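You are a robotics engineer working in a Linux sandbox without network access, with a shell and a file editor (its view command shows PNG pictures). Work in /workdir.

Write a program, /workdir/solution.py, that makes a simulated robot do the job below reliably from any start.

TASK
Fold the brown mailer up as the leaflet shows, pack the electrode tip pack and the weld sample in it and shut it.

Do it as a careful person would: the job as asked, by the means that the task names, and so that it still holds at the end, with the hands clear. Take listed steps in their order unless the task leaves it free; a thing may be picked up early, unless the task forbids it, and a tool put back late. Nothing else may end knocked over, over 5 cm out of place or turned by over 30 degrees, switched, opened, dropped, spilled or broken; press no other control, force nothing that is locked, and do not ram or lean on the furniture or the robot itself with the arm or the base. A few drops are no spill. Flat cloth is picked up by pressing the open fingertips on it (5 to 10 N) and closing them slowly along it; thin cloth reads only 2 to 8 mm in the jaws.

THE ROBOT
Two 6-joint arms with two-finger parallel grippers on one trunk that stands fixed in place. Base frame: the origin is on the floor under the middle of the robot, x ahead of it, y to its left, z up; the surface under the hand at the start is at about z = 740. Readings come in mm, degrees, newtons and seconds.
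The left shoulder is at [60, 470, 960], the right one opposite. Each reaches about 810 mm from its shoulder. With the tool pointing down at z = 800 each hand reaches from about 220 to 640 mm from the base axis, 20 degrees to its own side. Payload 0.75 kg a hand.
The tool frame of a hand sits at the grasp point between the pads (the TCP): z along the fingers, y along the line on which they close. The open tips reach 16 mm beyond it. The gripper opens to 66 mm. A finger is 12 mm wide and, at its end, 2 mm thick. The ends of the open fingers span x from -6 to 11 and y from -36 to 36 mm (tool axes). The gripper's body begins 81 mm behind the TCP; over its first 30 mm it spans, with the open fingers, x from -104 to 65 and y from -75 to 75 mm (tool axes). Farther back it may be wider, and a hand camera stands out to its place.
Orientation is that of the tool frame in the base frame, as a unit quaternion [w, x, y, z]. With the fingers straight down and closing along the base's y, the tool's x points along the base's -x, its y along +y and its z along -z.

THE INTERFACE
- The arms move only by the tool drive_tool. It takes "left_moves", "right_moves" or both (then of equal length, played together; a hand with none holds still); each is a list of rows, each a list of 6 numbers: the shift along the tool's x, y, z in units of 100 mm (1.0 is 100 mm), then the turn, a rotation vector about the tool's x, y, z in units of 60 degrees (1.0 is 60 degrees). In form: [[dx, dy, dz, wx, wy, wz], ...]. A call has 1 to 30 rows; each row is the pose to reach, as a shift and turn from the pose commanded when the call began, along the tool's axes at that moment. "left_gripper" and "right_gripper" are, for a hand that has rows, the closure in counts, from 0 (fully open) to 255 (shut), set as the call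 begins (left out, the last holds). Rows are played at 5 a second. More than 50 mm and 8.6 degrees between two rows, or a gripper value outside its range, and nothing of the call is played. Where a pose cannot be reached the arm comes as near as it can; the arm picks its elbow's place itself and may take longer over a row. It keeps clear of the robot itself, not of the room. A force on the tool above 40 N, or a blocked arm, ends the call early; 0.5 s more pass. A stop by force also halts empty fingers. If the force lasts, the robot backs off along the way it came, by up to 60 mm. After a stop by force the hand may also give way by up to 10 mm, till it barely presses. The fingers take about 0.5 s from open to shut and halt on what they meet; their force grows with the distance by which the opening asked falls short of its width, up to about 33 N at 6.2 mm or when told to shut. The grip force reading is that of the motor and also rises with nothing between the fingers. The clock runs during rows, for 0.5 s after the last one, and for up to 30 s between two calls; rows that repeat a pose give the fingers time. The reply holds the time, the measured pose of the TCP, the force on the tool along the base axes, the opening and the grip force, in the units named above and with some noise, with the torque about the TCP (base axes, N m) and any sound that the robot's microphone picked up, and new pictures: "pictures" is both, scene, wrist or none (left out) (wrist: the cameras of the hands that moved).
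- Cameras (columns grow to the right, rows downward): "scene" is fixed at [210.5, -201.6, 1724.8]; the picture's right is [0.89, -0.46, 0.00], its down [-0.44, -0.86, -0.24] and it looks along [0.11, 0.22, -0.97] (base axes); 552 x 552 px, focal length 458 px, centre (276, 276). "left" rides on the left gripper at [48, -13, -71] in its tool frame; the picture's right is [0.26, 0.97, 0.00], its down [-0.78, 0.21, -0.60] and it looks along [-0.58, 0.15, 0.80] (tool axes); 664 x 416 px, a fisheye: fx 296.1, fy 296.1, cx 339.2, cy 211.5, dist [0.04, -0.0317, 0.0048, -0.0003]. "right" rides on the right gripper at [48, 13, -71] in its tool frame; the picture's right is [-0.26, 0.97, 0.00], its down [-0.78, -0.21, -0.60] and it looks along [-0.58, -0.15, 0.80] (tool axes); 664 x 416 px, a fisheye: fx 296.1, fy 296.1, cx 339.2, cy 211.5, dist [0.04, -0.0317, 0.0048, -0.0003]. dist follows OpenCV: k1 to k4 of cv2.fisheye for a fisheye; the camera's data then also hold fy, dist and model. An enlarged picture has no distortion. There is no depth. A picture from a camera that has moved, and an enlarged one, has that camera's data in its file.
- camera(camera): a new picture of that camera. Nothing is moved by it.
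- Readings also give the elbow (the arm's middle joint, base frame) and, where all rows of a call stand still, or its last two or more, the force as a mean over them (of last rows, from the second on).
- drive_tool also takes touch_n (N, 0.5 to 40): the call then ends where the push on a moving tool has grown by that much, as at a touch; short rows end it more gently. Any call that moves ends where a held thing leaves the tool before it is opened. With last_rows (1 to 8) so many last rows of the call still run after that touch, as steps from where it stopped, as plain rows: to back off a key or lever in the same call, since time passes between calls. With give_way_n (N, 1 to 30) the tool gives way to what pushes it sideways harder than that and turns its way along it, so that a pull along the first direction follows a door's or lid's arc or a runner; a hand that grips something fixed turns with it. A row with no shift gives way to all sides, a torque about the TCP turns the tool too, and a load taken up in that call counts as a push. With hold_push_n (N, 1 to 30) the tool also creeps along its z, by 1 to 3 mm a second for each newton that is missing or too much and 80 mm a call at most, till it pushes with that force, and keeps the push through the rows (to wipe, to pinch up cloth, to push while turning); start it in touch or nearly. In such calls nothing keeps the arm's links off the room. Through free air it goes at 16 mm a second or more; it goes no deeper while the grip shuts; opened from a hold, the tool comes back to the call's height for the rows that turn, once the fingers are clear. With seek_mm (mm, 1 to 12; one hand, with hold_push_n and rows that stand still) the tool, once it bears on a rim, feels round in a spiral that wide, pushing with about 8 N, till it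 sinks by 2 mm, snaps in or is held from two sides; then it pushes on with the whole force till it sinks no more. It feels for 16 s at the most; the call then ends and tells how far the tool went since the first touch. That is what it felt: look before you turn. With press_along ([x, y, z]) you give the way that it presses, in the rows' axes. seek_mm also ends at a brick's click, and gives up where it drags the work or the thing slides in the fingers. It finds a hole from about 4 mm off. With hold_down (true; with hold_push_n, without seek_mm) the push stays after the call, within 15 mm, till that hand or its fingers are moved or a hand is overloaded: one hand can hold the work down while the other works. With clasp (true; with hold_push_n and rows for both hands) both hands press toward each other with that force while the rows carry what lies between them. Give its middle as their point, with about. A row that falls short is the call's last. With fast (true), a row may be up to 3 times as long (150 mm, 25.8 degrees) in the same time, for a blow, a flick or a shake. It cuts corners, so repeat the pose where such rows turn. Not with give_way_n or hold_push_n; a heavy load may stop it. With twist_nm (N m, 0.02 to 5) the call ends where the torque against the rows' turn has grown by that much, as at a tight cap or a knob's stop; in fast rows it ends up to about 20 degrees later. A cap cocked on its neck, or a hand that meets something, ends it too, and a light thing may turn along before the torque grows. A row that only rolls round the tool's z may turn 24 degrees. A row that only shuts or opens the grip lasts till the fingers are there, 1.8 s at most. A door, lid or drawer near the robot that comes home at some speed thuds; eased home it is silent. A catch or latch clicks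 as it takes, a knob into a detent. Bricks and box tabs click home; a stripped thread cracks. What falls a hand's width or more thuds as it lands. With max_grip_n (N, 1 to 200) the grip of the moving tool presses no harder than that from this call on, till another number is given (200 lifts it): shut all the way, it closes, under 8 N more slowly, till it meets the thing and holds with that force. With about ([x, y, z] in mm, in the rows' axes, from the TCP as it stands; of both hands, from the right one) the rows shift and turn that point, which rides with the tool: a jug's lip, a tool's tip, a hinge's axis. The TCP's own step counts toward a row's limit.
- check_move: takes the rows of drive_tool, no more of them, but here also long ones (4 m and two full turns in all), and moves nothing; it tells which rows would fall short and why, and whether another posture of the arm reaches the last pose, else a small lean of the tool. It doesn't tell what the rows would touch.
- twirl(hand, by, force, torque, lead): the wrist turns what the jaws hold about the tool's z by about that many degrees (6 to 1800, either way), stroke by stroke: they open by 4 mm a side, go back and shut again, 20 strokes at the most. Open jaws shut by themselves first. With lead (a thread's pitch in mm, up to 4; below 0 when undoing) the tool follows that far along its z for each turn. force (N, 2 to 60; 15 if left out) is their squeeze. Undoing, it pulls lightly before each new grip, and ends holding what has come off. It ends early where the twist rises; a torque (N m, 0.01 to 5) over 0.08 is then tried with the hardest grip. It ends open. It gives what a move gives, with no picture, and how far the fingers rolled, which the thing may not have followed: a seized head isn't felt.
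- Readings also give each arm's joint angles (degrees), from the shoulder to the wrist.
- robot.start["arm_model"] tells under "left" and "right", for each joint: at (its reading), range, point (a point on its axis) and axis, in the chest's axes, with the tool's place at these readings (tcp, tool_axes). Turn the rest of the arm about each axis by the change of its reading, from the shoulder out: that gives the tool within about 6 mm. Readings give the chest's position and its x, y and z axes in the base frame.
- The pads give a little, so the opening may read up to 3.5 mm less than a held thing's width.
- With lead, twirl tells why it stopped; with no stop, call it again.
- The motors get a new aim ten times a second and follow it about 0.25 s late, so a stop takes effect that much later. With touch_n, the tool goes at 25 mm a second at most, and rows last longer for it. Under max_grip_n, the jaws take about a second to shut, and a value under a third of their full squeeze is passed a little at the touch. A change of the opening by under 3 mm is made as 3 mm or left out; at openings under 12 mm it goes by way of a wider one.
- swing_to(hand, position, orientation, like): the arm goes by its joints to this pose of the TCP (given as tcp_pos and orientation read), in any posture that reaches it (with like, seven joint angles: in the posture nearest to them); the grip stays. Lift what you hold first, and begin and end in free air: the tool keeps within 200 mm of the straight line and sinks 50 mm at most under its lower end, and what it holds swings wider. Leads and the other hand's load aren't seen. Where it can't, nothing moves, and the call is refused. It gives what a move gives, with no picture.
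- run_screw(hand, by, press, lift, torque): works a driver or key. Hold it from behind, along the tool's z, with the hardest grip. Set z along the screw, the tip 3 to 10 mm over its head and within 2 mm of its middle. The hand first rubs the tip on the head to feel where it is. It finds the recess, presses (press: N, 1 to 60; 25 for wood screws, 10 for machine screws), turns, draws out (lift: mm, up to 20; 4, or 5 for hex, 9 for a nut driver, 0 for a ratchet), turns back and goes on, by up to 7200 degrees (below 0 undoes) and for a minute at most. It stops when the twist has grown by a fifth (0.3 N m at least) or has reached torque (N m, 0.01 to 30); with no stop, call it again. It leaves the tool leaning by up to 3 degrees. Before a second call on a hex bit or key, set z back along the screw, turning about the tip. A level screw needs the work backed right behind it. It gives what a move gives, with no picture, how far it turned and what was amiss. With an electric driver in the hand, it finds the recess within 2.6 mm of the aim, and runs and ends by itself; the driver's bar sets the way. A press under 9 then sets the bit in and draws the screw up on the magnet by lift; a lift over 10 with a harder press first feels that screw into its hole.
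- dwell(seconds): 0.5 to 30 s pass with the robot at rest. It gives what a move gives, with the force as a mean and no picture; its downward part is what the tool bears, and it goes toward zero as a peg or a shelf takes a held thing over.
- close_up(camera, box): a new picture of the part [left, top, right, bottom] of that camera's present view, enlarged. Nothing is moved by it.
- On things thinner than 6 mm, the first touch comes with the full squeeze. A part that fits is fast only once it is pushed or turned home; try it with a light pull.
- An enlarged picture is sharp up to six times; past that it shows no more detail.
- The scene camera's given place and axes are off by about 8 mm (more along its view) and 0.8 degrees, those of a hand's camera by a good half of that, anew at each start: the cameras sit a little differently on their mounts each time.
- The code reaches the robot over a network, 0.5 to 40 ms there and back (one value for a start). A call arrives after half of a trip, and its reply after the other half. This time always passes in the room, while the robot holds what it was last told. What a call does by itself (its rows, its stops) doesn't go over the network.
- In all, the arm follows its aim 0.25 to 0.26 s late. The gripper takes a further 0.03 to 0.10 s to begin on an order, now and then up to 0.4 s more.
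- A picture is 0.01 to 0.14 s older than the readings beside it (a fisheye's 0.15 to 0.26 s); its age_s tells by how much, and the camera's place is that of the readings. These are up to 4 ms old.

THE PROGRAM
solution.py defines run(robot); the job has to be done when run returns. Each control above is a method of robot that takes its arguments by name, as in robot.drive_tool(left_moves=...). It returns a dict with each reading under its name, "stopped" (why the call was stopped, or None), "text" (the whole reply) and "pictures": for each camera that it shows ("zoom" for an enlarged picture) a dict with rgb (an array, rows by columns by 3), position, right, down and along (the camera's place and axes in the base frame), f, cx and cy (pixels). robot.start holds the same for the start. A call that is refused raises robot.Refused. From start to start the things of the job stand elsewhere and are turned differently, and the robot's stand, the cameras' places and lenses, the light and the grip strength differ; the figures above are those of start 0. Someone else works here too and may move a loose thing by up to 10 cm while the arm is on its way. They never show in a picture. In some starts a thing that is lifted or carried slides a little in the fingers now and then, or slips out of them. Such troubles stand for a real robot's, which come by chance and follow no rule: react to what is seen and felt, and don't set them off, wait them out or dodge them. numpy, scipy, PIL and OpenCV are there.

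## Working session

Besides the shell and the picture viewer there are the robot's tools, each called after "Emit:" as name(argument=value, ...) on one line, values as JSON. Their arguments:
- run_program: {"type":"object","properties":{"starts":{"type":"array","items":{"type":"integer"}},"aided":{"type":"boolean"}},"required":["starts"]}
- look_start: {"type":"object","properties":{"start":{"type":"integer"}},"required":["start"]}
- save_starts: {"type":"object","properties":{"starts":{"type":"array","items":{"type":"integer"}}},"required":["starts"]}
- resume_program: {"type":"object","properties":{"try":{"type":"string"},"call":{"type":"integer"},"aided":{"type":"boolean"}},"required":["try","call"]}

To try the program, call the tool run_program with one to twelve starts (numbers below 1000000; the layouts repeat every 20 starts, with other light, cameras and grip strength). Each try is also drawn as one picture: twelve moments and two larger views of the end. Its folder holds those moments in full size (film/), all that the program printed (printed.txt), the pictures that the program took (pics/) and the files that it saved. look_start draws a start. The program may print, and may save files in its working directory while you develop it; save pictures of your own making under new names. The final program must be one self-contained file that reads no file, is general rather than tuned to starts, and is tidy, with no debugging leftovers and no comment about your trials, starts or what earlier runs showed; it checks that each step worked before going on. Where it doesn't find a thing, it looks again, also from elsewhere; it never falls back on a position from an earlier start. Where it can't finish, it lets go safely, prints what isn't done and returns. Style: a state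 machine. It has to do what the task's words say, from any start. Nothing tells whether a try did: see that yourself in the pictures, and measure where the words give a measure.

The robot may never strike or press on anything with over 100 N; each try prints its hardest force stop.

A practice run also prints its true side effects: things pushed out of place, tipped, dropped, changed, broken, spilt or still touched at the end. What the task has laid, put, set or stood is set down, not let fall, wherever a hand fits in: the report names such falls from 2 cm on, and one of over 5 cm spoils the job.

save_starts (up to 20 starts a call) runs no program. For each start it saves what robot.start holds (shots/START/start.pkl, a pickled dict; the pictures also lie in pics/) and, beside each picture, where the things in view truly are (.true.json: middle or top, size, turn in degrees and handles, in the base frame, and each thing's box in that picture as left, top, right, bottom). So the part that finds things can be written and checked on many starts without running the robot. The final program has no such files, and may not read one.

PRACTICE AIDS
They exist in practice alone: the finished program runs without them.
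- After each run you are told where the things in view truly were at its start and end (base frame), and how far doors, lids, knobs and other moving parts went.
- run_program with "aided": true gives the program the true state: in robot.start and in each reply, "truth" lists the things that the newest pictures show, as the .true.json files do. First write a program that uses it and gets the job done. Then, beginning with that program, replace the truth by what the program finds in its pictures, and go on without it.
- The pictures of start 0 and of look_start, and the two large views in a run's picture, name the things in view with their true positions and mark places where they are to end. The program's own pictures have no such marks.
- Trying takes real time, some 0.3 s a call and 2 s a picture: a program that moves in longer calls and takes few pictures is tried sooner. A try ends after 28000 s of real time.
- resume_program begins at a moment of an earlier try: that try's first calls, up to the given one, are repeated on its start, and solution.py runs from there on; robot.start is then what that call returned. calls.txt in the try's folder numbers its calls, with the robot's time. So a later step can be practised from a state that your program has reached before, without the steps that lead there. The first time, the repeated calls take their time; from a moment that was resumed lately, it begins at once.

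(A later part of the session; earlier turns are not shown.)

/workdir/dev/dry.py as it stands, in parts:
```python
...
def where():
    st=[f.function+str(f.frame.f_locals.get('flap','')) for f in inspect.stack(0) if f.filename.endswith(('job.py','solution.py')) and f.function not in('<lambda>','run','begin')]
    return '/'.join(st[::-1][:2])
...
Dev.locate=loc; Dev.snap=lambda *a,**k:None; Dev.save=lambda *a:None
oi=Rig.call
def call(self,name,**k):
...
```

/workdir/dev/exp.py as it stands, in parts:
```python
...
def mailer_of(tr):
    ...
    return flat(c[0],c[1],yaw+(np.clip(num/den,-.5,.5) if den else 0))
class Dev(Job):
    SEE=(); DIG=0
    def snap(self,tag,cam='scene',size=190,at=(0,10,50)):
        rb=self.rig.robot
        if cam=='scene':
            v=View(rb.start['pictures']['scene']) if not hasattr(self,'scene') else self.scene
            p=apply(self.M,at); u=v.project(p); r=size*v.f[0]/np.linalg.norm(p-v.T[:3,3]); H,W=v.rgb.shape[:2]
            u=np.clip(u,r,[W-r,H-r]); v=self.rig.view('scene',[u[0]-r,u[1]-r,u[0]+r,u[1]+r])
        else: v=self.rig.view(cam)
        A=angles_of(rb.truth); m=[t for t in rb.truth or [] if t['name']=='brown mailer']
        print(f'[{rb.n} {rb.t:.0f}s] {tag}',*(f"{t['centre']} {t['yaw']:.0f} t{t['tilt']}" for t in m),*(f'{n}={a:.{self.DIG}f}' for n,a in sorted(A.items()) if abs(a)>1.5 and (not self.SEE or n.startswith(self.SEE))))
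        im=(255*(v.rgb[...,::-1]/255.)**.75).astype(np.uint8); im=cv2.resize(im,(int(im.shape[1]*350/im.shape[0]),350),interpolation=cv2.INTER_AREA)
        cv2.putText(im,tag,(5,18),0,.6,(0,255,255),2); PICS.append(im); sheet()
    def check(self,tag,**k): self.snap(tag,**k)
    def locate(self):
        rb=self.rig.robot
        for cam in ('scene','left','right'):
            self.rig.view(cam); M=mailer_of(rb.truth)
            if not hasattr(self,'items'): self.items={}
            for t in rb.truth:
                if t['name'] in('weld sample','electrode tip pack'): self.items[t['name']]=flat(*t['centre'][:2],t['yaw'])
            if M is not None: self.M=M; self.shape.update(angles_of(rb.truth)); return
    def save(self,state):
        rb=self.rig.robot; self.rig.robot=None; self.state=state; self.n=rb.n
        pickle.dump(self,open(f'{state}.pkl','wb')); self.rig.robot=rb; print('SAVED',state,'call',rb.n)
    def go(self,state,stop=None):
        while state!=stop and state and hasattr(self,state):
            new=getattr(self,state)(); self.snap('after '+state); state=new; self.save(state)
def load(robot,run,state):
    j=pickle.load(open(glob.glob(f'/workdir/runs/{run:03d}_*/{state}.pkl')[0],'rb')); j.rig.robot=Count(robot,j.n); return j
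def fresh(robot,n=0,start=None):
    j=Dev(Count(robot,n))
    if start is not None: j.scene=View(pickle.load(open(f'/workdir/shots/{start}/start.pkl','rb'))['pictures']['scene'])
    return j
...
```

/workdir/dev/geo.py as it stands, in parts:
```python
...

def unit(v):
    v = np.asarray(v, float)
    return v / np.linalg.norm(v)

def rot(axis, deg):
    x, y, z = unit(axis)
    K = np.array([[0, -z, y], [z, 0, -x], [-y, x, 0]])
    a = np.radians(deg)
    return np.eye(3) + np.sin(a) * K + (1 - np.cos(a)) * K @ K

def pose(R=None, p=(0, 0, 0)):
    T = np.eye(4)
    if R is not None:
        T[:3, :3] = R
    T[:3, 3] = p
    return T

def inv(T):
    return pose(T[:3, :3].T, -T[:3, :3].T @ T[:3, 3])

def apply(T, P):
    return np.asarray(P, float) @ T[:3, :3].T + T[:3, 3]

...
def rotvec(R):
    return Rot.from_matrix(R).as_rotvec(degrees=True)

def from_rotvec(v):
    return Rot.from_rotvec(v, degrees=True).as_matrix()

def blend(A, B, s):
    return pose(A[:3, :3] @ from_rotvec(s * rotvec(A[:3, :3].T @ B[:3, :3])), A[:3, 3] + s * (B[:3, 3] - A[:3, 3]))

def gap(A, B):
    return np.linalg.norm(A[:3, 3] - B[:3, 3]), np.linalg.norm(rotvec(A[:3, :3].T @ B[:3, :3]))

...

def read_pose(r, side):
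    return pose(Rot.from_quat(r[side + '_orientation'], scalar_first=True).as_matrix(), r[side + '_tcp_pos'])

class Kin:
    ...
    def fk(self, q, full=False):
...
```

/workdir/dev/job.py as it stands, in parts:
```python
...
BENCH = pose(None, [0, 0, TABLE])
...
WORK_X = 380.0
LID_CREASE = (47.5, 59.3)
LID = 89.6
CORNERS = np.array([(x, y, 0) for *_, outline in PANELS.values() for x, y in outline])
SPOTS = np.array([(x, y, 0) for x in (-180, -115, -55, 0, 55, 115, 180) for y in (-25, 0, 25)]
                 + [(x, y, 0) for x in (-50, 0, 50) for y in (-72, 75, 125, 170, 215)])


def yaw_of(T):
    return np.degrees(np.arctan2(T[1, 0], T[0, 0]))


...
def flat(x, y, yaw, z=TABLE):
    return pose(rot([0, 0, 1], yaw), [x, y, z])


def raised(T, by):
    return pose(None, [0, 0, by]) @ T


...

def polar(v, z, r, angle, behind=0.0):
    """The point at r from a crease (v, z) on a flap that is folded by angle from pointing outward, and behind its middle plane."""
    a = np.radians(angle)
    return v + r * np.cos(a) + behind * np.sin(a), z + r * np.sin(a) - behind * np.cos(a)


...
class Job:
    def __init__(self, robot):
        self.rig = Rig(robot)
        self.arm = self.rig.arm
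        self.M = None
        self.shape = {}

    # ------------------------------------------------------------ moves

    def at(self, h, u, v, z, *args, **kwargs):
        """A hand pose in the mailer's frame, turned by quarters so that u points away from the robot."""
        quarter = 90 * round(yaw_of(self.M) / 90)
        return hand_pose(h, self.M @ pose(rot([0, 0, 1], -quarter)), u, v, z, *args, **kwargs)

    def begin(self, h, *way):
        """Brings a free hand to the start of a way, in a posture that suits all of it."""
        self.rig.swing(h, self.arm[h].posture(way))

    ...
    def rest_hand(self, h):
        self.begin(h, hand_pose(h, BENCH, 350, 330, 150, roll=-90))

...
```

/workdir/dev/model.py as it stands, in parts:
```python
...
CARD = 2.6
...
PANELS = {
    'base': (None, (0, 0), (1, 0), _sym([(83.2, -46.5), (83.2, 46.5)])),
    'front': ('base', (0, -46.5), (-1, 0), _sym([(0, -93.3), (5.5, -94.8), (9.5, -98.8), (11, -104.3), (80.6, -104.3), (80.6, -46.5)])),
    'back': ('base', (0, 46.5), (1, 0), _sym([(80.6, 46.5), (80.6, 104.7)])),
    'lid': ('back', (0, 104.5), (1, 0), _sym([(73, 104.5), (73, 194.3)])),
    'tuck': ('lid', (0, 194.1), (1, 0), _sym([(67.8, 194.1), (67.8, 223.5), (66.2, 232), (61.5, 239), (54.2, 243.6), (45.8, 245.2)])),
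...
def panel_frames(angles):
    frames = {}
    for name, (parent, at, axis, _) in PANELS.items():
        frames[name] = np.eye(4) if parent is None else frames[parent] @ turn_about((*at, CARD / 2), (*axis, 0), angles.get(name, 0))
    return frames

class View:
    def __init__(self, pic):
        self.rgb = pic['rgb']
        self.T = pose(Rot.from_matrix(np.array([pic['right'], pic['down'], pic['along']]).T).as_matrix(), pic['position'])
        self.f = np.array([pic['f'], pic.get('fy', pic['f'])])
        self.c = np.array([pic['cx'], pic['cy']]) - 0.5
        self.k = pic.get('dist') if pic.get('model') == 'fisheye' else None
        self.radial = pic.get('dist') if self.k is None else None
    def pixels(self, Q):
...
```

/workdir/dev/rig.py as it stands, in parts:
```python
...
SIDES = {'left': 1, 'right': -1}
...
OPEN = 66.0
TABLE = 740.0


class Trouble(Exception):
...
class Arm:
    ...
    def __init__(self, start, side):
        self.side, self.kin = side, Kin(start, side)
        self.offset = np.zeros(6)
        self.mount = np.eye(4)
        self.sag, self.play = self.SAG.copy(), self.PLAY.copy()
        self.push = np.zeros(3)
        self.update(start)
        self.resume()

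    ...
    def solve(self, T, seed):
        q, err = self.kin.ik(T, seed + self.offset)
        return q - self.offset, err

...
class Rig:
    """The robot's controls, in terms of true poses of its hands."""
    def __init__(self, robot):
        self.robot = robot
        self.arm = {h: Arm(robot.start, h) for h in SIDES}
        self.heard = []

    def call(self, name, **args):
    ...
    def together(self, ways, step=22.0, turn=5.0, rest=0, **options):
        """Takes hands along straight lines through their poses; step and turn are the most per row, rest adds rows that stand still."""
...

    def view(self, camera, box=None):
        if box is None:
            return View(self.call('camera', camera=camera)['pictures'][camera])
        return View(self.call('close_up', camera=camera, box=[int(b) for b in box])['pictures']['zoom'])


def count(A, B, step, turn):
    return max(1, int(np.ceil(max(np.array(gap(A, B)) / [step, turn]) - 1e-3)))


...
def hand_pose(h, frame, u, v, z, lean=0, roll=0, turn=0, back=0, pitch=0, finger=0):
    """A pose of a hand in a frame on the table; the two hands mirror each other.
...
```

View /workdir/view/a.png

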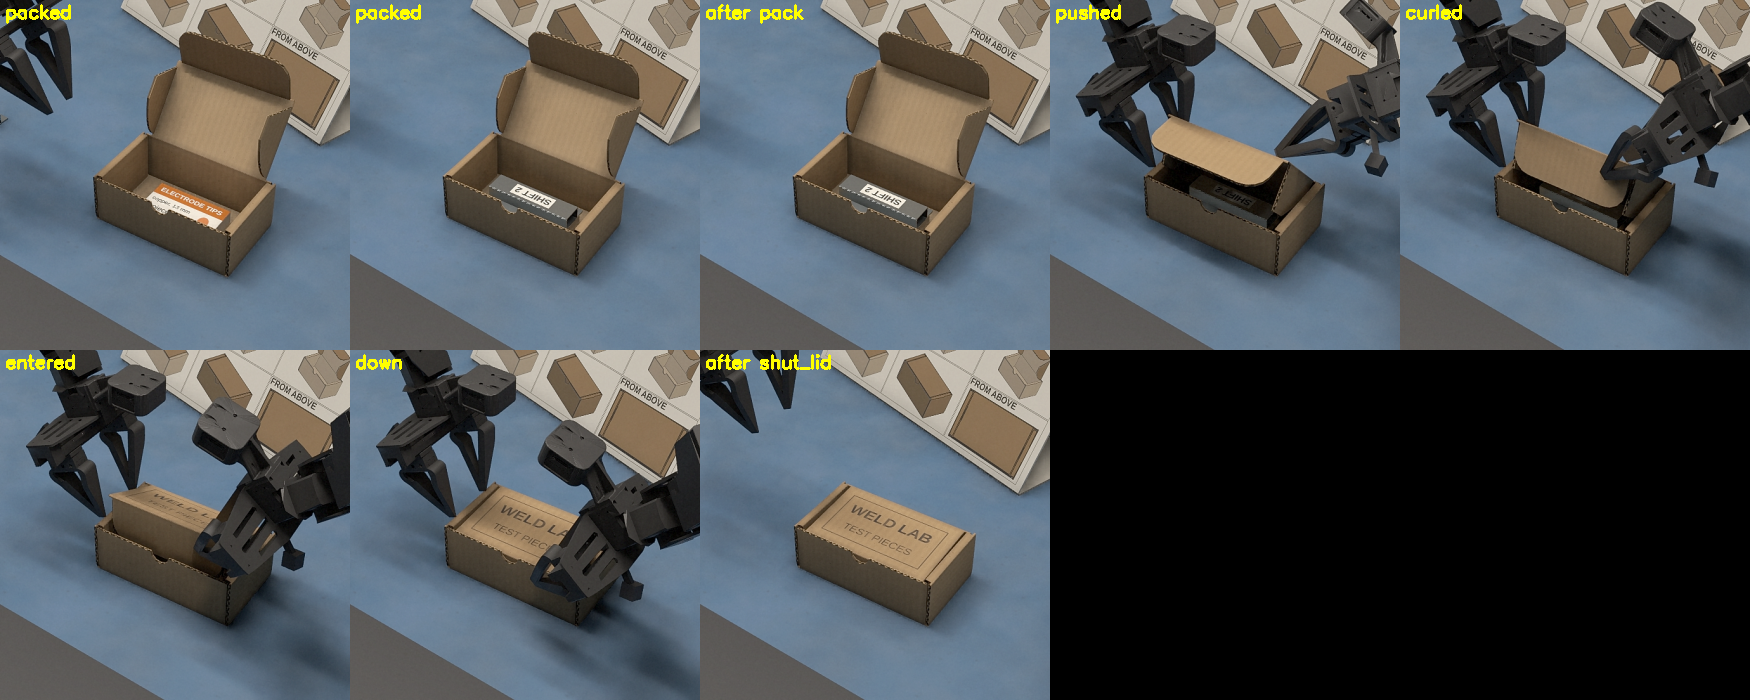

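```bash
cd /workdir; cp -r dev old/dev_aided_ok; cat dev/vis0.py; grep -n "def calibrate" -A48 old/exp.py; python3 - <<'E'
import pickle,numpy as np,sys
sys.path.insert(0,'dev')
from geo import *
np.set_printoptions(precision=2,suppress=True)
for h,(o,m) in pickle.load(open('dev/cal1.pkl','rb')).items(): print(h,o,m[:3,3],rotvec(m[:3,:3]))
st=pickle.load(open('shots/1/start.pkl','rb'))
for c,p in st['pictures'].items(): print(c,{k:v for k,v in p.items() if k!='rgb'})
E
```

```text
from model import *
import cv2
from scipy.optimize import least_squares
from scipy.ndimage import map_coordinates
def outline(step=2.5):
    s=8; img=np.zeros((400*s,440*s),np.uint8)
    for n,(_,_,_,poly) in PANELS.items():
        cv2.fillPoly(img,[np.round((np.array(poly)+[220,120])*s).astype(np.int32)],255)
    pts=[];nrm=[]
    for n,(_,_,_,poly) in PANELS.items():
        poly=np.array(poly,float)
        for a,b in zip(poly,np.roll(poly,-1,0)):
            L=np.linalg.norm(b-a)
            if L<3: continue
            m=np.array([(b-a)[1],-(b-a)[0]])/L
            if m@((a+b)/2-poly.mean(0))<0: m=-m
            k=max(1,int(L/step))
            for t in (np.arange(k)+.5)/k:
                p=a+t*(b-a)
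                if all(img[tuple(np.round((p+m*d+[220,120])*s).astype(int)[::-1])]==0 for d in (1,3,5,7)): pts.append(p); nrm.append(m)
    return np.array(pts),np.array(nrm)
OP,ON=outline()
def chroma(rgb):
    f=cv2.GaussianBlur(rgb.astype('f4'),(0,0),.7)
    return f[...,0]-f[...,2], f.sum(-1)/3
def fit_flat(v,M,ranges=(40,25,15,8,5,3,3),draw=None):
    # returns camera pose
    rb,lum=chroma(v.rgb); T=v.T.copy()
    for R_ in ranges:
        C=apply(inv(M),T[:3,3])
        facing=((C[:2]-OP)*ON).sum(1)>0
        P=apply(M,np.c_[OP,np.full(len(OP),CARD)]); P2=apply(M,np.c_[OP+ON*.5,np.full(len(OP),CARD)])
        tang=apply(M,np.c_[OP+ON[:,::-1]*[1,-1]*.5,np.full(len(OP),CARD)])
        u=v.project(P,T); t=v.project(tang,T)-u; t/=np.linalg.norm(t,axis=1)[:,None]; n=t[:,::-1]*[1,-1]; n*=np.sign(((v.project(P2,T)-u)*n).sum(1))[:,None]
        s=np.arange(-R_-6,R_+6.1,.5); S=u[:,None]+n[:,None]*s[None,:,None]
        prof=map_coordinates(rb,[S[...,1],S[...,0]],order=1,cval=0); L=map_coordinates(lum,[S[...,1],S[...,0]],order=1,cval=0)
        ch=prof/(L+8)
        ins=ch[:,4:-20]; outs=ch[:,22:-2]
        g=(prof[:,10:-14]-prof[:,14:-10])*(ins>.2)*(outs<-.15)
        j=g.argmax(1); ok=g.max(1)>8
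        jj=np.clip(j,1,g.shape[1]-2); G=prof[:,10:-14]-prof[:,14:-10]; ar=np.arange(len(j)); a_,b_,c_=G[ar,jj-1],G[ar,jj],G[ar,jj+1]
        d=s[12:-12][j]+.5*np.clip(.5*(a_-c_)/(a_-2*b_+c_-1e-6),-.5,.5)
        tgt=(u+n*d[:,None])[ok]; n_=n[ok]; P_=P[ok]
        def mk(x): return T@pose(from_rotvec(x[:3]),x[3:])
        def res(x): return np.r_[((v.project(P_,mk(x))-tgt)*n_).sum(1),x*.02*R_]
        o=least_squares(res,np.zeros(6),loss='cauchy',f_scale=max(.7,R_/5)); T=mk(o.x)
    rr=res(o.x)[:-6]
    if draw is not None:
        im=v.rgb[...,::-1].copy()
        for p in v.project(P): cv2.circle(im,tuple(np.clip(np.round(p),-9999,9999).astype(int).tolist()),0,(0,0,255),-1)
        for p in v.project(P,T): cv2.circle(im,tuple(np.clip(np.round(p),-9999,9999).astype(int).tolist()),0,(0,255,0),-1)
        draw.append(im)
    return T,ok.sum(),np.median(np.abs(rr))
34:def calibrate(g,M):
35-    home={h:best_joints(g.arm[h],hand_pose([330,k*330,930],0,90)) for h,k in SIDES.items()}
36-    for h in SIDES: g.swing(h,home[h])
37-    for h,k in SIDES.items():
38-        a=g.arm[h]; D=[]
39-        for (x,y,z,hd,pi,ro) in [(0,40,110,0,90,0),(30,60,80,-80,60,20),(0,30,70,-20,65,70),(10,50,100,-90,70,-100),(20,100,80,-120,65,-60)]:
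40-            T=hand_pose(M[:3,3]+[x,k*y,z],k*hd,pi,k*ro)
41-            r=g.joints(**{h:best_joints(a,T)},hold=1,pictures='wrist')
42-            v=View(r['pictures'][h]); C,n,e=fit_flat(v,M); D.append((a.q.copy(),inv(a.read)@v.T,C)); print(h,n,round(e,2),a.q,a.T[:3,3]-a.goal[:3,3])
43-        mount=D[0][1]
44-        def res(x):
45-            out=[]
46-            for q,_,C in D:
47-                A=a.kin.fk(q+x[:6])@pose(from_rotvec(x[6:9]),x[9:12]); B=C@inv(mount)
48-                out+=list(A[:3,3]-B[:3,3])+list(3*rotvec(A[:3,:3]@B[:3,:3].T))
49-            return np.r_[out,x/np.r_[[3]*6,[.4]*3,[3]*3]*.5]
50-        o=least_squares(res,np.zeros(12)); print(h,o.x,res(o.x)[:-12].std())
51-        a.offset=o.x[:6]; a.mount=pose(from_rotvec(o.x[6:9]),o.x[9:12])@mount
52-        g.joints(**{h:home[h]})
53-def logq(g,h):
54-    a=g.arm[h]; r=g.reply
55-    if not hasattr(g,'ql'): g.ql=[]
56-    g.ql.append((h,a.q.copy(),a.qc.copy(),a.force.copy(),np.array(r[h+'_wrist_torque']),a.kin.jac(a.q)[1])); pickle.dump(g.ql,open('ql.pkl','wb'))
left [ 0.49  0.4  -0.59 -1.09  0.38  0.67] [ 43.53  -9.35 -73.82] [-31.23 -23.92  72.49]
right [-0.34  0.39 -0.45  0.16  1.18  3.34] [ 38.43  16.32 -56.04] [-25.92 -33.29 100.87]
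scene {'position': array([-224.7, -434.3, 1433.8]), 'right': array([ 0.6, -0.8,  0. ]), 'down': array([-0.5 , -0.38, -0.78]), 'along': array([ 0.62,  0.46, -0.63]), 'f': 704.9, 'cx': 276.0, 'cy': 276.0, 'age_s': 0.093}
right {'position': array([ 370.3, -199.6, 1043.1]), 'right': array([ 0.26,  0.97, -0.01]), 'down': array([ 0.78, -0.2 ,  0.59]), 'along': array([ 0.57, -0.16, -0.81]), 'f': 296.1, 'cx': 339.2, 'cy': 211.5, 'fy': 296.1, 'dist': array([ 0.04, -0.03,  0.  , -0.  ]), 'model': 'fisheye', 'age_s': 0.224}
left {'position': array([ 232.6,   60.8, 1135.2]), 'right': array([-0.25,  0.97,  0.01]), 'down': array([0.78, 0.2 , 0.59]), 'along': array([ 0.57,  0.16, -0.8 ]), 'f': 296.1, 'cx': 339.2, 'cy': 211.5, 'fy': 296.1, 'dist': array([ 0.04, -0.03,  0.  , -0.  ]), 'model': 'fisheye', 'age_s': 0.16}
```

```bash
cd /workdir; python3 - <<'E'
import pickle,numpy as np,cv2
ims=[]
for n in range(20):
    im=pickle.load(open(f'shots/{n}/start.pkl','rb'))['pictures']['scene']['rgb'][...,::-1]
    im=cv2.resize(im,(300,300),interpolation=cv2.INTER_AREA); cv2.putText(im,str(n),(3,16),0,.6,(0,255,255),2); ims.append(im)
cv2.imwrite('view/a.png',np.vstack([np.hstack(ims[i:i+5]) for i in range(0,20,5)]))
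E
```

```text
(no output)
```

View /workdir/view/a.png

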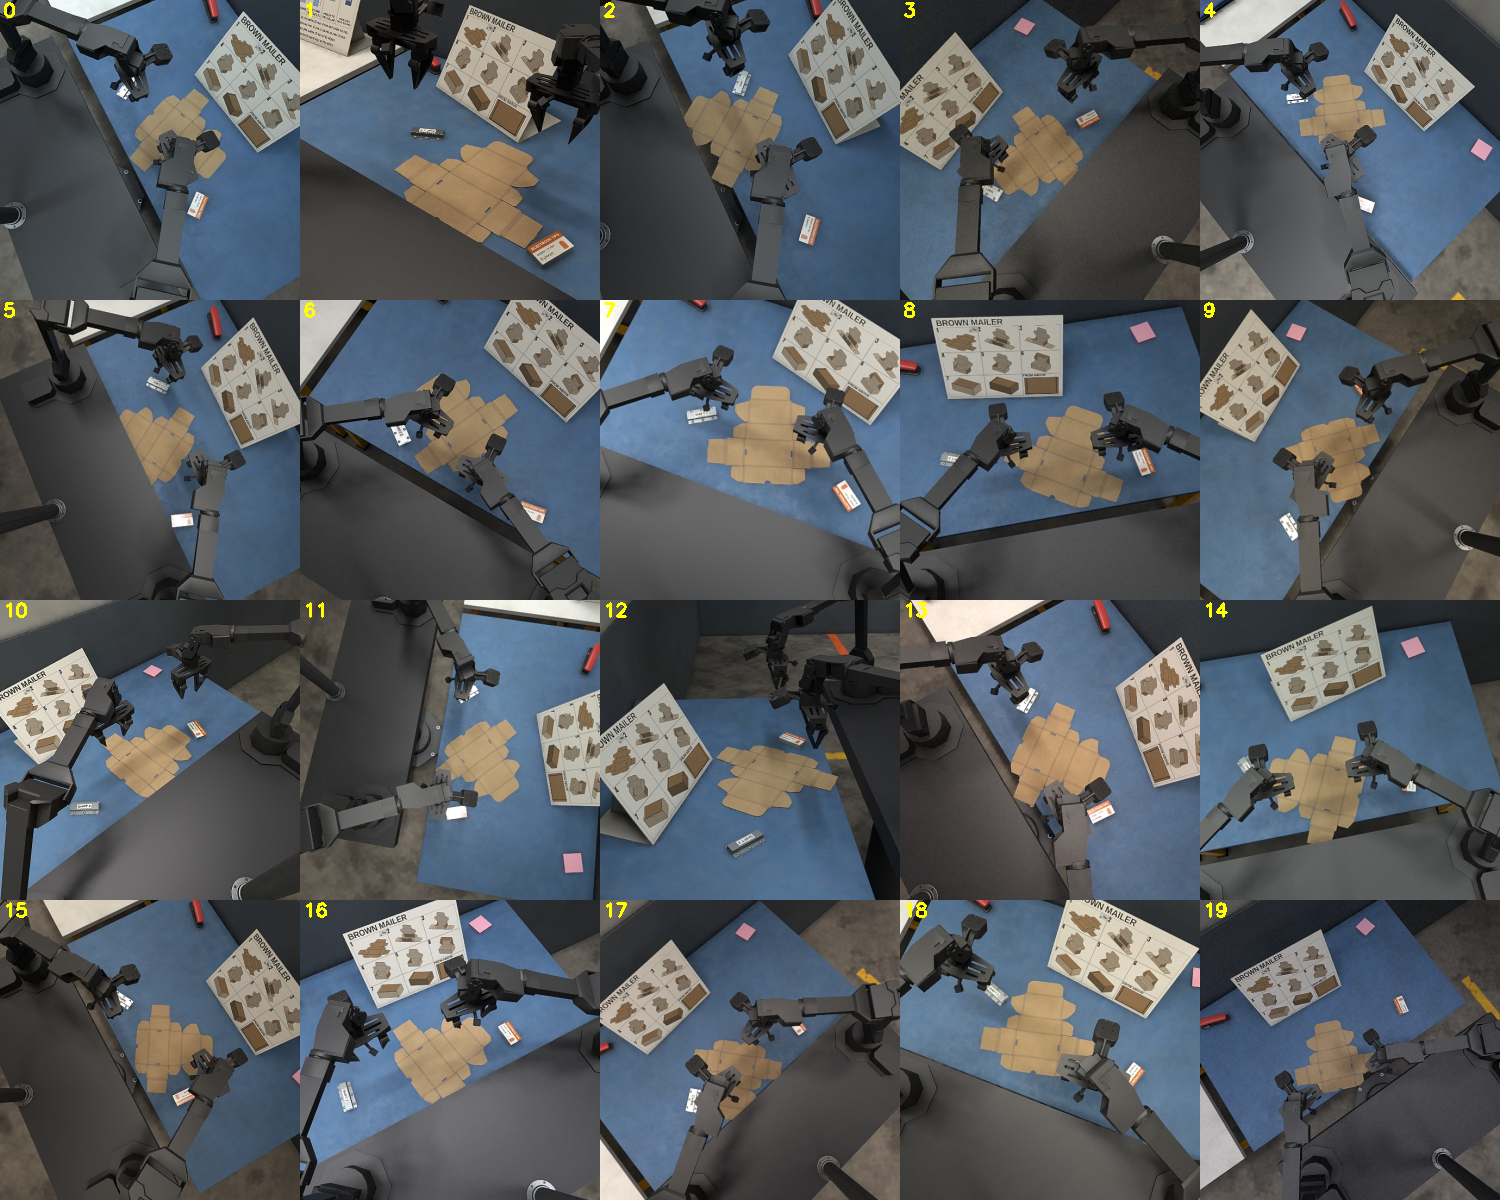

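```bash
cd /workdir; cat > /tmp/col.py <<'E'
import sys; sys.path.insert(0,'/workdir/dev')
from exp import *
import json
rows=[];ims=[]
for n in range(20):
    st=pickle.load(open(f'shots/{n}/start.pkl','rb')); tr=json.load(open(f'shots/{n}/pics/000_scene.true.json'))['things']; M=mailer_of(tr)
    line=f'{n:2d}'
    for cam in('scene','left','right'):
        v=View(st['pictures'][cam]); f=cv2.GaussianBlur(v.rgb.astype('f4'),(0,0),1); t=(f[...,0]-f[...,2])/(f[...,0]+f[...,2]+10); L=f.mean(-1)
        br=t>.12; bl=t<-.15; gr=(~br)&(~bl)&(L>25)&(L<120)
        line+=' | '+' '.join(f'{100*np.percentile(t[m],p):3.0f}' if m.sum()>50 else '  -' for m,p in((br,50),(bl,50),(gr,50)))+f' L{np.median(L[br]):3.0f} {np.median(L[bl]):3.0f}'
        if cam!='scene' and n in(3,8,12,19): ims.append(np.vstack([cv2.resize(v.rgb[...,::-1],(220,138),interpolation=cv2.INTER_AREA),cv2.resize(cv2.applyColorMap(np.clip(128+t*300,0,255).astype('u1'),cv2.COLORMAP_JET),(220,138),interpolation=cv2.INTER_AREA)]))
    print(line)
cv2.imwrite('view/a.png',np.hstack(ims))
E
python3 /tmp/col.py; cat runs/044_start1/pics/$(ls runs/044_start1/pics | grep zoom.json | head -1); python3 -c "
import cv2,glob;print(cv2.imread(glob.glob('/workdir/runs/044_start1/pics/*zoom.png')[0]).shape)"
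```

```text
 0 |  17 -29  -5 L128 102 |  18 -27  -4 L143 120 |  19 -26   0 L134 109
 1 |  26 -22   4 L119  96 |  21 -24  -1 L164 140 |  27 -20  -4 L128  98
 2 |  19 -27  -4 L110  88 |  20 -26  -4 L138 119 |  18 -28  -3 L129  97
 3 |  25 -21   3 L107  91 |  21 -25  -1 L135 117 |  24 -22   0 L151 121
 4 |  20 -25  -2 L134 111 |  21 -23  -5 L176 146 |  20 -24  -3 L156 132
 5 |  22 -24   0 L125  96 |  25 -21   4 L106  97 |  27 -19  -2 L129 102
 6 |  21 -24  -1 L116  98 |  18 -27  -3 L145 115 |  18 -26  -1 L153 129
 7 |  21 -24  -0 L142 121 |  18 -26  -5 L172 147 |  18 -25  -2 L189 154
 8 |  22 -25  -1 L113  92 |  24 -21   4 L133 118 |  20 -25  -0 L173 139
 9 |  13 -20   5 L 87 104 |  26 -19  -0 L132 126 |  24 -21   1 L156 141
10 |  23 -24   1 L142 114 |  27 -19   1 L115 109 |  19 -26  -0 L157 121
11 |  21 -24   1 L148 111 |  18 -25  -1 L183 151 |  19 -23   4 L206 150
12 |  21 -26  -2 L119  98 |  22 -21   3 L165 141 |  27 -18   4 L145 108
13 |  25 -20   4 L137 115 |  26 -19  -2 L136 125 |  24 -21   3 L152 115
14 |  21 -25  -1 L126 104 |  22 -22  -1 L183 159 |  18 -26  -3 L171 142
15 |  15 -20   4 L 88  89 |  23 -23  -0 L141 116 |  25 -21   4 L136 107
16 |  20 -25  -2 L148 124 |  17 -26  -5 L165 149 |  17 -27  -5 L168 144
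17 |  24 -22   3 L105 101 |  21 -25  -2 L126 118 |  19 -27  -3 L151 135
18 |  24 -21   3 L145 118 |  26 -18   3 L165 134 |  25 -17   6 L173 152
19 |  20 -27  -3 L109  90 |  17 -28  -4 L182 151 |  16 -29  -3 L177 143
{"position": [-224.7, -434.3, 1433.8], "right": [0.597, -0.8022, 0.0], "down": [-0.5038, -0.375, -0.7782], "along": [0.6243, 0.4646, -0.628], "f": 1462.8, "cx": 249.0, "cy": 255.2, "age_s": 0.107}(552, 552, 3)
```

View /workdir/view/a.png

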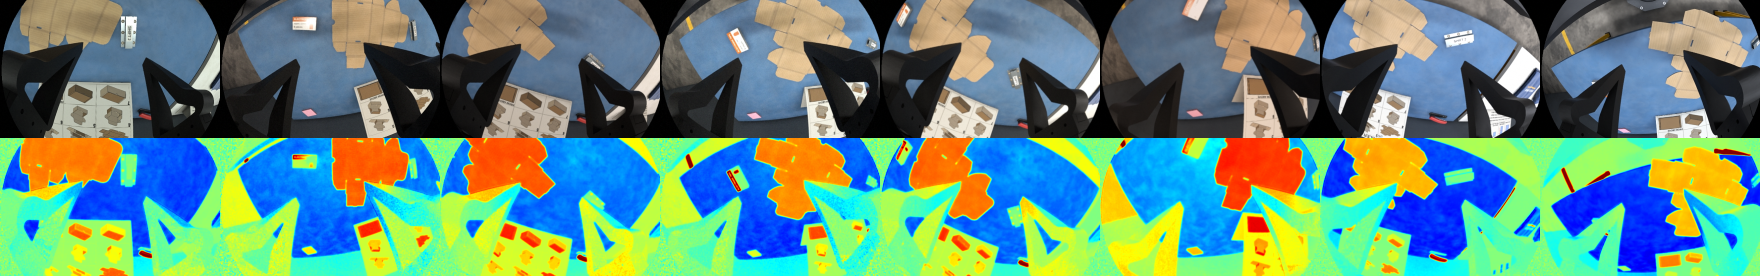

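```bash
cd /workdir; python3 - <<'E'
s=open('dev/model.py').read()
s=s[:s.index('class View:')]
open('dev/model.py','w').write(s.rstrip()+'\n')
g=open('dev/geo.py').read()
g=g.replace("def blend(A, B, s):","""def nudge(x):
    \"\"\"The small motion with the rotation vector x[:3] and the shift x[3:].\"\"\"
    return pose(from_rotvec(x[:3]), x[3:])

def blend(A, B, s):""")
j=open('dev/job.py').read()
a=j.index('def yaw_of(T):'); b=j.index('def polar(')
moved=j[a:b]; j=j[:a]+j[b:]
open('dev/job.py','w').write(j)
g=g.replace("def read_pose(",moved.replace('\n\n\n','\n\n')+"def read_pose(").replace("def unit(v):","TABLE = 740.0\n\ndef unit(v):")
open('dev/geo.py','w').write(g)
r=open('dev/rig.py').read()
r=r.replace("from model import *","from see import *").replace("TABLE = 740.0\n","")
r=r.replace("        self.mount = np.eye(4)\n","        self.mount = inv(read_pose(start, side)) @ camera_pose(start['pictures'][side])\n")
r=r.replace("        self.heard = []\n","        self.scene = camera_pose(robot.start['pictures']['scene'])\n        self.heard = []\n")
a=r.index("    def view(self, camera"); b=r.index("def count(A, B")
r=r[:a]+'''    def hand_view(self, h):
        self.call('dwell', seconds=0.5)
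        picture, arm = self.call('camera', camera=h)['pictures'][h], self.arm[h]
        return View(picture, arm.T @ arm.mount, HAND_SLACK)

    def scene_view(self, point=None, radius=None):
        """The scene camera's whole picture, or an enlargement of what lies round a point."""
        if point is None:
            return View(self.call('camera', camera='scene')['pictures']['scene'], self.scene, SCENE_SLACK)
        whole = View(self.robot.start['pictures']['scene'], self.scene, SCENE_SLACK)
        size = np.array(whole.card.shape[::-1])
        half = min(radius * whole.f[0] / np.linalg.norm(point - self.scene[:3, 3]), size.min() / 2)
        middle = np.clip(whole.project(point), half, size - half)
        box = np.r_[middle - half, middle + half].astype(int).tolist()
        return View(self.call('close_up', camera='scene', box=box)['pictures']['zoom'], self.scene, SCENE_SLACK)


'''+r[b:]
open('dev/rig.py','w').write(r)
E
cat > dev/see.py <<'E'
from model import *
import cv2
from scipy.ndimage import map_coordinates
from scipy.optimize import least_squares

# ---------------------------------------------------------------- seeing

# How far a camera may lie from its calibrated pose: degrees about its axes, then millimetres along them.
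HAND_SLACK = np.repeat([0.3, 1.0], 3)
SCENE_SLACK = np.repeat([0.03, 0.3], 3)


def camera_pose(picture):
    axes = np.array([picture['right'], picture['down'], picture['along']]).T
    return pose(Rot.from_matrix(axes).as_matrix(), picture['position'])


class View:
    """A picture, its lens, the camera's pose, and which of its pixels show card or bare table."""

    def __init__(self, picture, T, slack):
        self.rgb, self.T, self.slack = picture['rgb'], T, slack
        self.f = np.array([picture['f'], picture.get('fy', picture['f'])])
        self.c = np.array([picture['cx'], picture['cy']]) - 0.5
        self.k = picture['dist'] if picture.get('model') == 'fisheye' else None
        red, _, blue = cv2.split(cv2.GaussianBlur(self.rgb.astype('f4'), (0, 0), 0.8))
        self.warm = red - blue
        tint = self.warm / (red + blue + 10)
        bluish = tint[(tint < -0.12) & (blue > 60)]
        self.tint = tint - (np.clip(np.median(bluish) + 0.23, -0.07, 0.07) if bluish.size > 500 else 0)
        self.card, self.table = self.tint > 0.13, self.tint < -0.14
        self.evidence = self.card - 1.5 * self.table

    def project(self, P, T=None):
        Q = apply(inv(self.T if T is None else T), P)
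        if self.k is None:
            return Q[..., :2] / np.maximum(Q[..., 2:], 1) * self.f + self.c
        r = np.hypot(Q[..., 0], Q[..., 1]) + 1e-9
        t = np.minimum(np.arctan2(r, Q[..., 2]), 1.6)
        return Q[..., :2] * (t * np.polyval([*self.k[::-1], 1], t * t) / r)[..., None] * self.f + self.c

    def at(self, layer, P):
        return sample(layer, self.project(P))

    def silhouette(self, P, scale, T=None):
        """The mask, enlarged by scale, that the mailer covers when the points of its rims lie at P."""
        mask = np.zeros(np.round(np.array(self.card.shape) * scale).astype(int), np.uint8)
        corners = np.round(((self.project(P, T) + 0.5) * scale - 0.5) * 8).astype(np.int32)
        for loop in np.split(corners, RIM_LOOPS):
            cv2.fillPoly(mask, [loop], 1, shift=3)
        return mask

    def edges(self, P, along, T, reach):
        """For rim points on the silhouette: their indices, and the normal and place of the nearest step from card to table."""
        mask, uv = self.silhouette(P, 3, T), self.project(P, T)
        normal = (self.project(P + along, T) - uv)[:, ::-1] * [1, -1]
        normal /= np.linalg.norm(normal, axis=1, keepdims=True) + 1e-9
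        free = [~np.any([sample(mask, (uv + side * d * normal) * 3 + 1) for d in (0.7, 2, 4, 7)], axis=0) for side in (1, -1)]
        index = np.flatnonzero((free[0] != free[1]) & RIM_STRAIGHT)
        uv, normal = uv[index], normal[index] * np.where(free[0][index], 1, -1)[:, None]
        s = np.arange(-reach - 4, reach + 4.1, 0.5)
        line = uv[:, None] + normal[:, None] * s[:, None]
        warm = sample(self.warm, line, order=1)
        step = warm[:, 6:-10] - warm[:, 10:-6]
        strength = step * sample(self.card, line[:, :-16]) * sample(self.table, line[:, 16:]) * np.exp(-(s[8:-8] / reach) ** 2 / 2)
        best = np.clip(strength.argmax(1), 1, step.shape[1] - 2)
        a, b, c = (step[np.arange(len(best)), best + i] for i in (-1, 0, 1))
        shift = s[8:-8][best] + 0.5 * np.clip((a - c) / np.minimum(2 * (a - 2 * b + c), -1e-3), -1, 1)
        found = strength.max(1) > 6
        return index[found], normal[found], (uv + normal * shift[:, None])[found]


def sample(layer, uv, order=0):
    layer = layer.view(np.uint8) if layer.dtype == bool else layer
    return map_coordinates(layer, [uv[..., 1], uv[..., 0]], order=order)


def rims():
    """Points round both faces of every panel: place, direction, panel, whether it is no corner, and where the loops end."""
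    rows, ends = [], []
    for i, (*_, outline) in enumerate(PANELS.values()):
        outline = np.array(outline, float)
        for z in (0, CARD):
            for a, b in zip(outline, np.roll(outline, -1, 0)):
                n = max(2, int(np.linalg.norm(b - a) / 4))
                rows += [(*(a + (b - a) * k / n), z, *unit(b - a), 0, i, k > 0) for k in range(n)]
            ends.append(len(rows))
    rows = np.array(rows)
    return rows[:, :3], rows[:, 3:6], rows[:, 6].astype(int), rows[:, 7] > 0, ends[:-1]


RIM, RIM_ALONG, RIM_PANEL, RIM_STRAIGHT, RIM_LOOPS = rims()


def rim_points(M, shape, points=RIM):
    frames = (M @ np.array(list(panel_frames(shape).values())))[RIM_PANEL]
    return np.einsum('nij,nj->ni', frames[:, :3, :3], points) + frames[:, :3, 3]


def refine(views, M, shape, hinges=(), reaches=(20, 12, 7, 4, 3), free_camera=False):
    """Fits the mailer's silhouette to the card's edges, by its pose and the named hinges, or by the camera's pose alone.

    Returns the pose, the shape, the cameras' poses, the number of edge points that agree and the fit's information matrix.
    """
    n = 3 + len(hinges)
    spread = np.r_[[1e-3] * 3, [6] * 3, [30] * 3] if free_camera else np.concatenate([[40, 40, 15], [8] * len(hinges), *(v.slack for v in views)])

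    def unpack(x):
        return (M @ flat(*x[:3], 0), shape | {name: shape.get(name, 0) + d for name, d in zip(hinges, x[3:])},
                [view.T @ nudge(d) for view, d in zip(views, x[n:].reshape(-1, 6))])

    def misses(x, found):
        place, folds, cameras = unpack(x)
        P = rim_points(place, folds)
        return np.concatenate([((view.project(P[index], T) - target) * normal).sum(1)
                               for view, T, (index, normal, target) in zip(views, cameras, found)])

    x = np.zeros(len(spread))
    for reach in reaches:
        place, folds, cameras = unpack(x)
        P = rim_points(place, folds)
        along = rim_points(place, folds, RIM + RIM_ALONG) - P
        found = [view.edges(P, along, T, reach) for view, T in zip(views, cameras)]
        r = misses(x, found)
        J = np.column_stack([misses(x + 0.01 * e, found) - r for e in np.eye(len(x))]) / 0.01
        d = np.zeros(len(x))
        for _ in range(8):
            w = 0.4 / (1 + ((r + J @ d) / max(0.8, reach / 4)) ** 2) / max(1, reach / 4) ** 2
            H = J.T @ (J * w[:, None]) + np.diag(spread ** -2.0)
            d = -np.linalg.solve(H, J.T @ (w * r) + x / spread ** 2)
        x += d
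    return *unpack(x), int((np.abs(r + J @ d) < 1.5).sum()), H


def search(paint, points, weights, around, reach, turns, cell):
    """The pose near a guess at which weighted points gather the most of the evidence that paint gives for places in the room."""
    n = int(reach / cell)
    m = n + int(np.hypot(*points[:, :2].T).max() / cell) + 2
    grid = np.moveaxis(np.mgrid[-m:m + 1, -m:m + 1, :1], 0, -1)[:, :, 0] * cell + around[:3, 3]
    maps = {z: paint(grid + [0, 0, z]).astype('f4') for z in set(points[:, 2])}
    best = (-np.inf, around)
    for yaw in yaw_of(around) + np.array(turns):
        cells = np.round(points @ rot([0, 0, 1], yaw).T / cell).astype(int) + m - n
        score = sum(w * maps[z][i:i + 2 * n + 1, j:j + 2 * n + 1] for w, z, (i, j, _) in zip(weights.tolist(), points[:, 2], cells))
        score = cv2.blur(score, (3, 3))
        if score.max() > best[0]:
            i, j = np.unravel_index(score.argmax(), score.shape)
            best = (score.max(), flat(*grid[m - n + i, m - n + j, :2], yaw))
    return best


def search_mailer(views, around, shape, reach, turns):
    middles = np.array([np.mean(outline, axis=0).tolist() + [0] for *_, outline in PANELS.values()])[RIM_PANEL]
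    points = rim_points(np.eye(4), shape, 0.85 * RIM + 0.15 * middles)[::7]
    points[:, 2] = np.round(points[:, 2] / 14) * 14
    paint = lambda P: sum(view.at(view.evidence, P) for view in views)
    return search(paint, points, np.full(len(points), 1 / len(points)), around, reach, turns, 5)[1]


def overlap(views, M, shape):
    """How much card, less bare table, the mailer's silhouette covers; and the worst share of bare table in it."""
    P, gain, bare = rim_points(M, shape), 0.0, 0.0
    for view in views:
        mask = view.silhouette(P, 1).view(bool)
        card, table = view.card[mask].sum(), view.table[mask].sum()
        gain += card - 1.5 * table - 0.1 * mask.sum()
        bare = max(bare, table / (card + table + 2000))
    return gain, bare


class Calibration:
    """Finds the arms' joint offsets and the cameras' true places from their pictures of the flat blank."""

    SPREAD = np.r_[60, 60, 20, [0.8] * 3, 8, 8, 14, ([1, 1, 1, 2.5, 2.5, 2.5] + [0.45] * 3 + [4.5, 4.5, 8]) * 2]

    def __init__(self, rig, M):
        self.rig, self.guess, self.M = rig, M, M
        self.scene, self.mounts = rig.scene, {h: arm.mount for h, arm in rig.arm.items()}
        self.offsets = {h: arm.offset for h, arm in rig.arm.items()}
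        self.x, self.sightings = np.zeros(len(self.SPREAD)), []

    def unpack(self, x):
        arms = {h: (self.offsets[h] + d[:6], self.mounts[h] @ nudge(d[6:])) for h, d in zip(self.mounts, x[9:].reshape(2, 12))}
        return self.guess @ flat(*x[:3], 0), self.scene @ nudge(x[3:9]), arms

    def misses(self, x):
        M, scene, arms = self.unpack(x)
        out = [x / self.SPREAD]
        for h, q, seen, weight in self.sightings:
            D = inv(M @ seen) @ (self.rig.arm[h].kin.fk(q + arms[h][0]) @ arms[h][1] if h else scene)
            out.append(weight @ np.r_[rotvec(D[:3, :3]), D[:3, 3]])
        return np.concatenate(out)

    def add(self, view, h=None):
        """Takes in a picture by a hand's camera or by the scene camera; tells whether it showed the blank well."""
        M = search_mailer([view], self.M, {}, 50, range(-9, 10, 3))
        _, _, (T,), agree, H = refine([view], M, {}, reaches=(25, 15, 10, 6, 4, 3, 3), free_camera=True)
        view.T = T
        if agree < 60 or overlap([view], M, {})[1] > 0.04:
            return False
        weight = np.linalg.cholesky(np.linalg.inv(np.linalg.inv(H[3:, 3:]) + np.diag(view.slack ** 2))).T
        self.sightings.append((h, h and self.rig.arm[h].q.copy(), inv(M) @ T, weight))
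        self.x = least_squares(self.misses, self.x, x_scale=self.SPREAD, loss='soft_l1', f_scale=2, ftol=1e-5).x
        self.M, self.rig.scene, arms = self.unpack(self.x)
        for side, arm in self.rig.arm.items():
            arm.offset, arm.mount = arms[side]
        return True
E
cat > /tmp/t1.py <<'E'
import sys,time; sys.path.insert(0,'/workdir/dev')
from exp import *
import json
for n in range(20):
    st=pickle.load(open(f'/workdir/shots/{n}/start.pkl','rb')); Mt=mailer_of(json.load(open(f'/workdir/shots/{n}/pics/000_scene.true.json'))['things'])
    class R: start=st
    rig=Rig(R); t=time.time(); v=View(st['pictures']['scene'],rig.scene,SCENE_SLACK)
    M=search_mailer([v],flat(380,0,0),{},300,range(0,360,6)); t1=time.time()-t
    c=Calibration(rig,M); ok=[c.add(v)]+[c.add(View(st['pictures'][h],a.T@a.mount,HAND_SLACK),h) for h,a in rig.arm.items()]
    print(n,np.round(gap(M,Mt)),ok,np.round(gap(c.M,Mt),1),f'{t1:.1f} {time.time()-t:.1f}s')
E
python3 /tmp/t1.py
```

```text
0 [4. 3.] [True, True, True] [6.9 0.4] 0.2 0.6s
1 [18.  3.] [True, True, False] [4.8 0. ] 0.1 0.5s
2 [8. 2.] [True, True, True] [7.1 0.4] 0.1 0.6s
3 [9. 0.] [True, True, True] [6.9 0. ] 0.1 0.6s
4 [11.  2.] [True, True, False] [5.9 0.3] 0.1 0.5s
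5 [20.  2.] [True, True, True] [3.6 0.8] 0.1 0.6s
6 [5. 0.] [True, True, False] [1.7 0.6] 0.1 0.5s
7 [22.  0.] [True, False, False] [5.8 0. ] 0.1 0.4s
8 [12.  1.] [True, True, True] [2.3 0.5] 0.1 0.5s
9 [5. 1.] [True, False, True] [5.4 0.1] 0.1 0.5s
10 [15.  1.] [True, True, True] [2.7 0.1] 0.1 0.5s
11 [17.  3.] [True, True, True] [4.9 0. ] 0.1 0.5s
12 [44.  1.] [True, True, True] [2.5 0.4] 0.1 0.6s
13 [23.  2.] [True, True, False] [1.4 0.6] 0.1 0.5s
14 [21.  1.] [True, True, True] [4.7 0.7] 0.1 0.5s
15 [15.  2.] [True, True, False] [16.2  0.4] 0.1 0.5s
16 [25.  2.] [True, True, True] [1.7 0.4] 0.1 0.6s
17 [23.  4.] [True, True, False] [14.6  0. ] 0.1 0.5s
18 [6. 1.] [True, True, True] [4.  0.1] 0.1 0.6s
19 [5. 1.] [True, True, True] [3.6 0.5] 0.1 0.6s
```

```bash
cd /workdir; python3 - <<'E'
s=open('dev/job.py').read()
s=s.replace("    # ------------------------------------------------------------ moves\n",'''    # ------------------------------------------------------------ looking

    def look(self, h, target, far, **tilt):
        """Points a hand's camera at a place from that far away and takes a picture."""
        T = hand_pose(h, BENCH, 0, 0, 0, **tilt)
        T[:3, 3] = target - T[:3, :3] @ (self.arm[h].mount[:3, 3] + far * unit([-0.3, 0, 1]))
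        self.begin(h, raised(T, max(TABLE + 70 - T[2, 3], 0)))
        return self.rig.hand_view(h)

    def calibrate(self):
        self.rig.together({h: [] for h in SIDES}, grip=OPEN)
        for h in SIDES:
            self.rest_hand(h)
        M = search_mailer([self.rig.scene_view()], flat(WORK_X, 0, 0), {}, 300, range(0, 360, 6))
        calibration = Calibration(self.rig, M)
        middle = apply(M, [0, 50, 0])
        calibration.add(self.rig.scene_view(middle, 270))
        for h, k in SIDES.items():
            target = np.array([np.clip(middle[0], 350, 410), k * max(k * middle[1], -30), TABLE])
            for far, tilt in CALIBRATION_TILTS:
                try:
                    ok = calibration.add(self.look(h, target, far, **tilt), h)
                    self.note(h, tilt, ok, self.arm[h].offset)
                except Trouble as trouble:
                    print(trouble)
            self.rest_hand(h)
        self.M = calibration.M
        return 'clear'

    # ------------------------------------------------------------ moves
''')
s=s.replace("LID = 89.6\n","""LID = 89.6
CALIBRATION_TILTS = [(300, dict(lean=12)), (220, dict(lean=35)), (200, dict(lean=55)), (230, dict(lean=40, pitch=-35)), (200, dict(lean=40, pitch=20)),
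                     (190, dict(lean=5)), (220, dict(lean=8, roll=-90)), (220, dict(roll=-90, back=30)), (220, dict(lean=52, roll=-90)), (290, dict(lean=30, roll=-90))]
""")
open('dev/job.py','w').write(s)
e=open('dev/exp.py').read()
e=e.replace("class Dev(Job):","""LOG=[]
def _logged(f,kind):
    def g(self,*a,**k):
        v=f(self,*a,**k); rb=self.robot; r=rb.reply; h=a[0] if kind=='hand' else None
        pic=list(r['pictures'].values())[0]
        rec=dict(n=rb.n,h=h,pic=pic,T=v.T.copy(),truth=r.get('truth'),q=h and self.arm[h].q.copy(),cmd=h and self.arm[h].goal_q.copy(),force=h and self.arm[h].force.copy())
        if os.getcwd()!='/tmp/dry':
            with open('views.pkl','ab') as o: pickle.dump(rec,o)
        v.n=rb.n; v.truth=r.get('truth'); return v
    return g
Rig.hand_view=_logged(Rig.hand_view,'hand'); Rig.scene_view=_logged(Rig.scene_view,'scene')
def records(run,name='views.pkl'):
    out=[]
    with open(glob.glob(f'/workdir/runs/{run:03d}_*/{name}')[0],'rb') as f:
        while f.peek(1): out.append(pickle.load(f))
    return out
class Dev(Job):
    def note(self,*a): print(' ',self.rig.robot.n,*a)""")
open('dev/exp.py','w').write(e)
d=open('dev/dry.py').read()
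d=d.replace("oi=Rig.call","Calibration.add=lambda *a:True\noi=Rig.call")
open('dev/dry.py','w').write(d)
E
cat > solution.py <<'E'
import sys; sys.path.insert(0,'/workdir/dev')
from exp import *
def run(robot):
    pickle.dump({k:v for k,v in robot.start.items()},open('start.pkl','wb'))
    j=fresh(robot); j.note=lambda *a: a[2] or print('bad view',*a[:2])
    j.calibrate()
    Mt=mailer_of(j.rig.robot.truth); print('M err',gap(j.M,Mt) if Mt is not None else None,*(a.offset for a in j.arm.values()))
E
for n in 1 7 12 15 17; do python3 dev/dry.py $n 2>&1| tail -8; done
```

```text
calibrate/look l: ~finger-table=24
calibrate/look r: ~finger-table=22

calibrate/look l: ~finger-table=23
calibrate/look r: ~finger-table=21

calibrate/look l: ~finger-table=23
calibrate/look r: ~finger-table=21

calibrate/look l: ~finger-table=23
calibrate/look r: ~finger-table=20

calibrate/look l: ~finger-plate=23 ~finger-table=24
calibrate/look r: ~finger-plate=17
```

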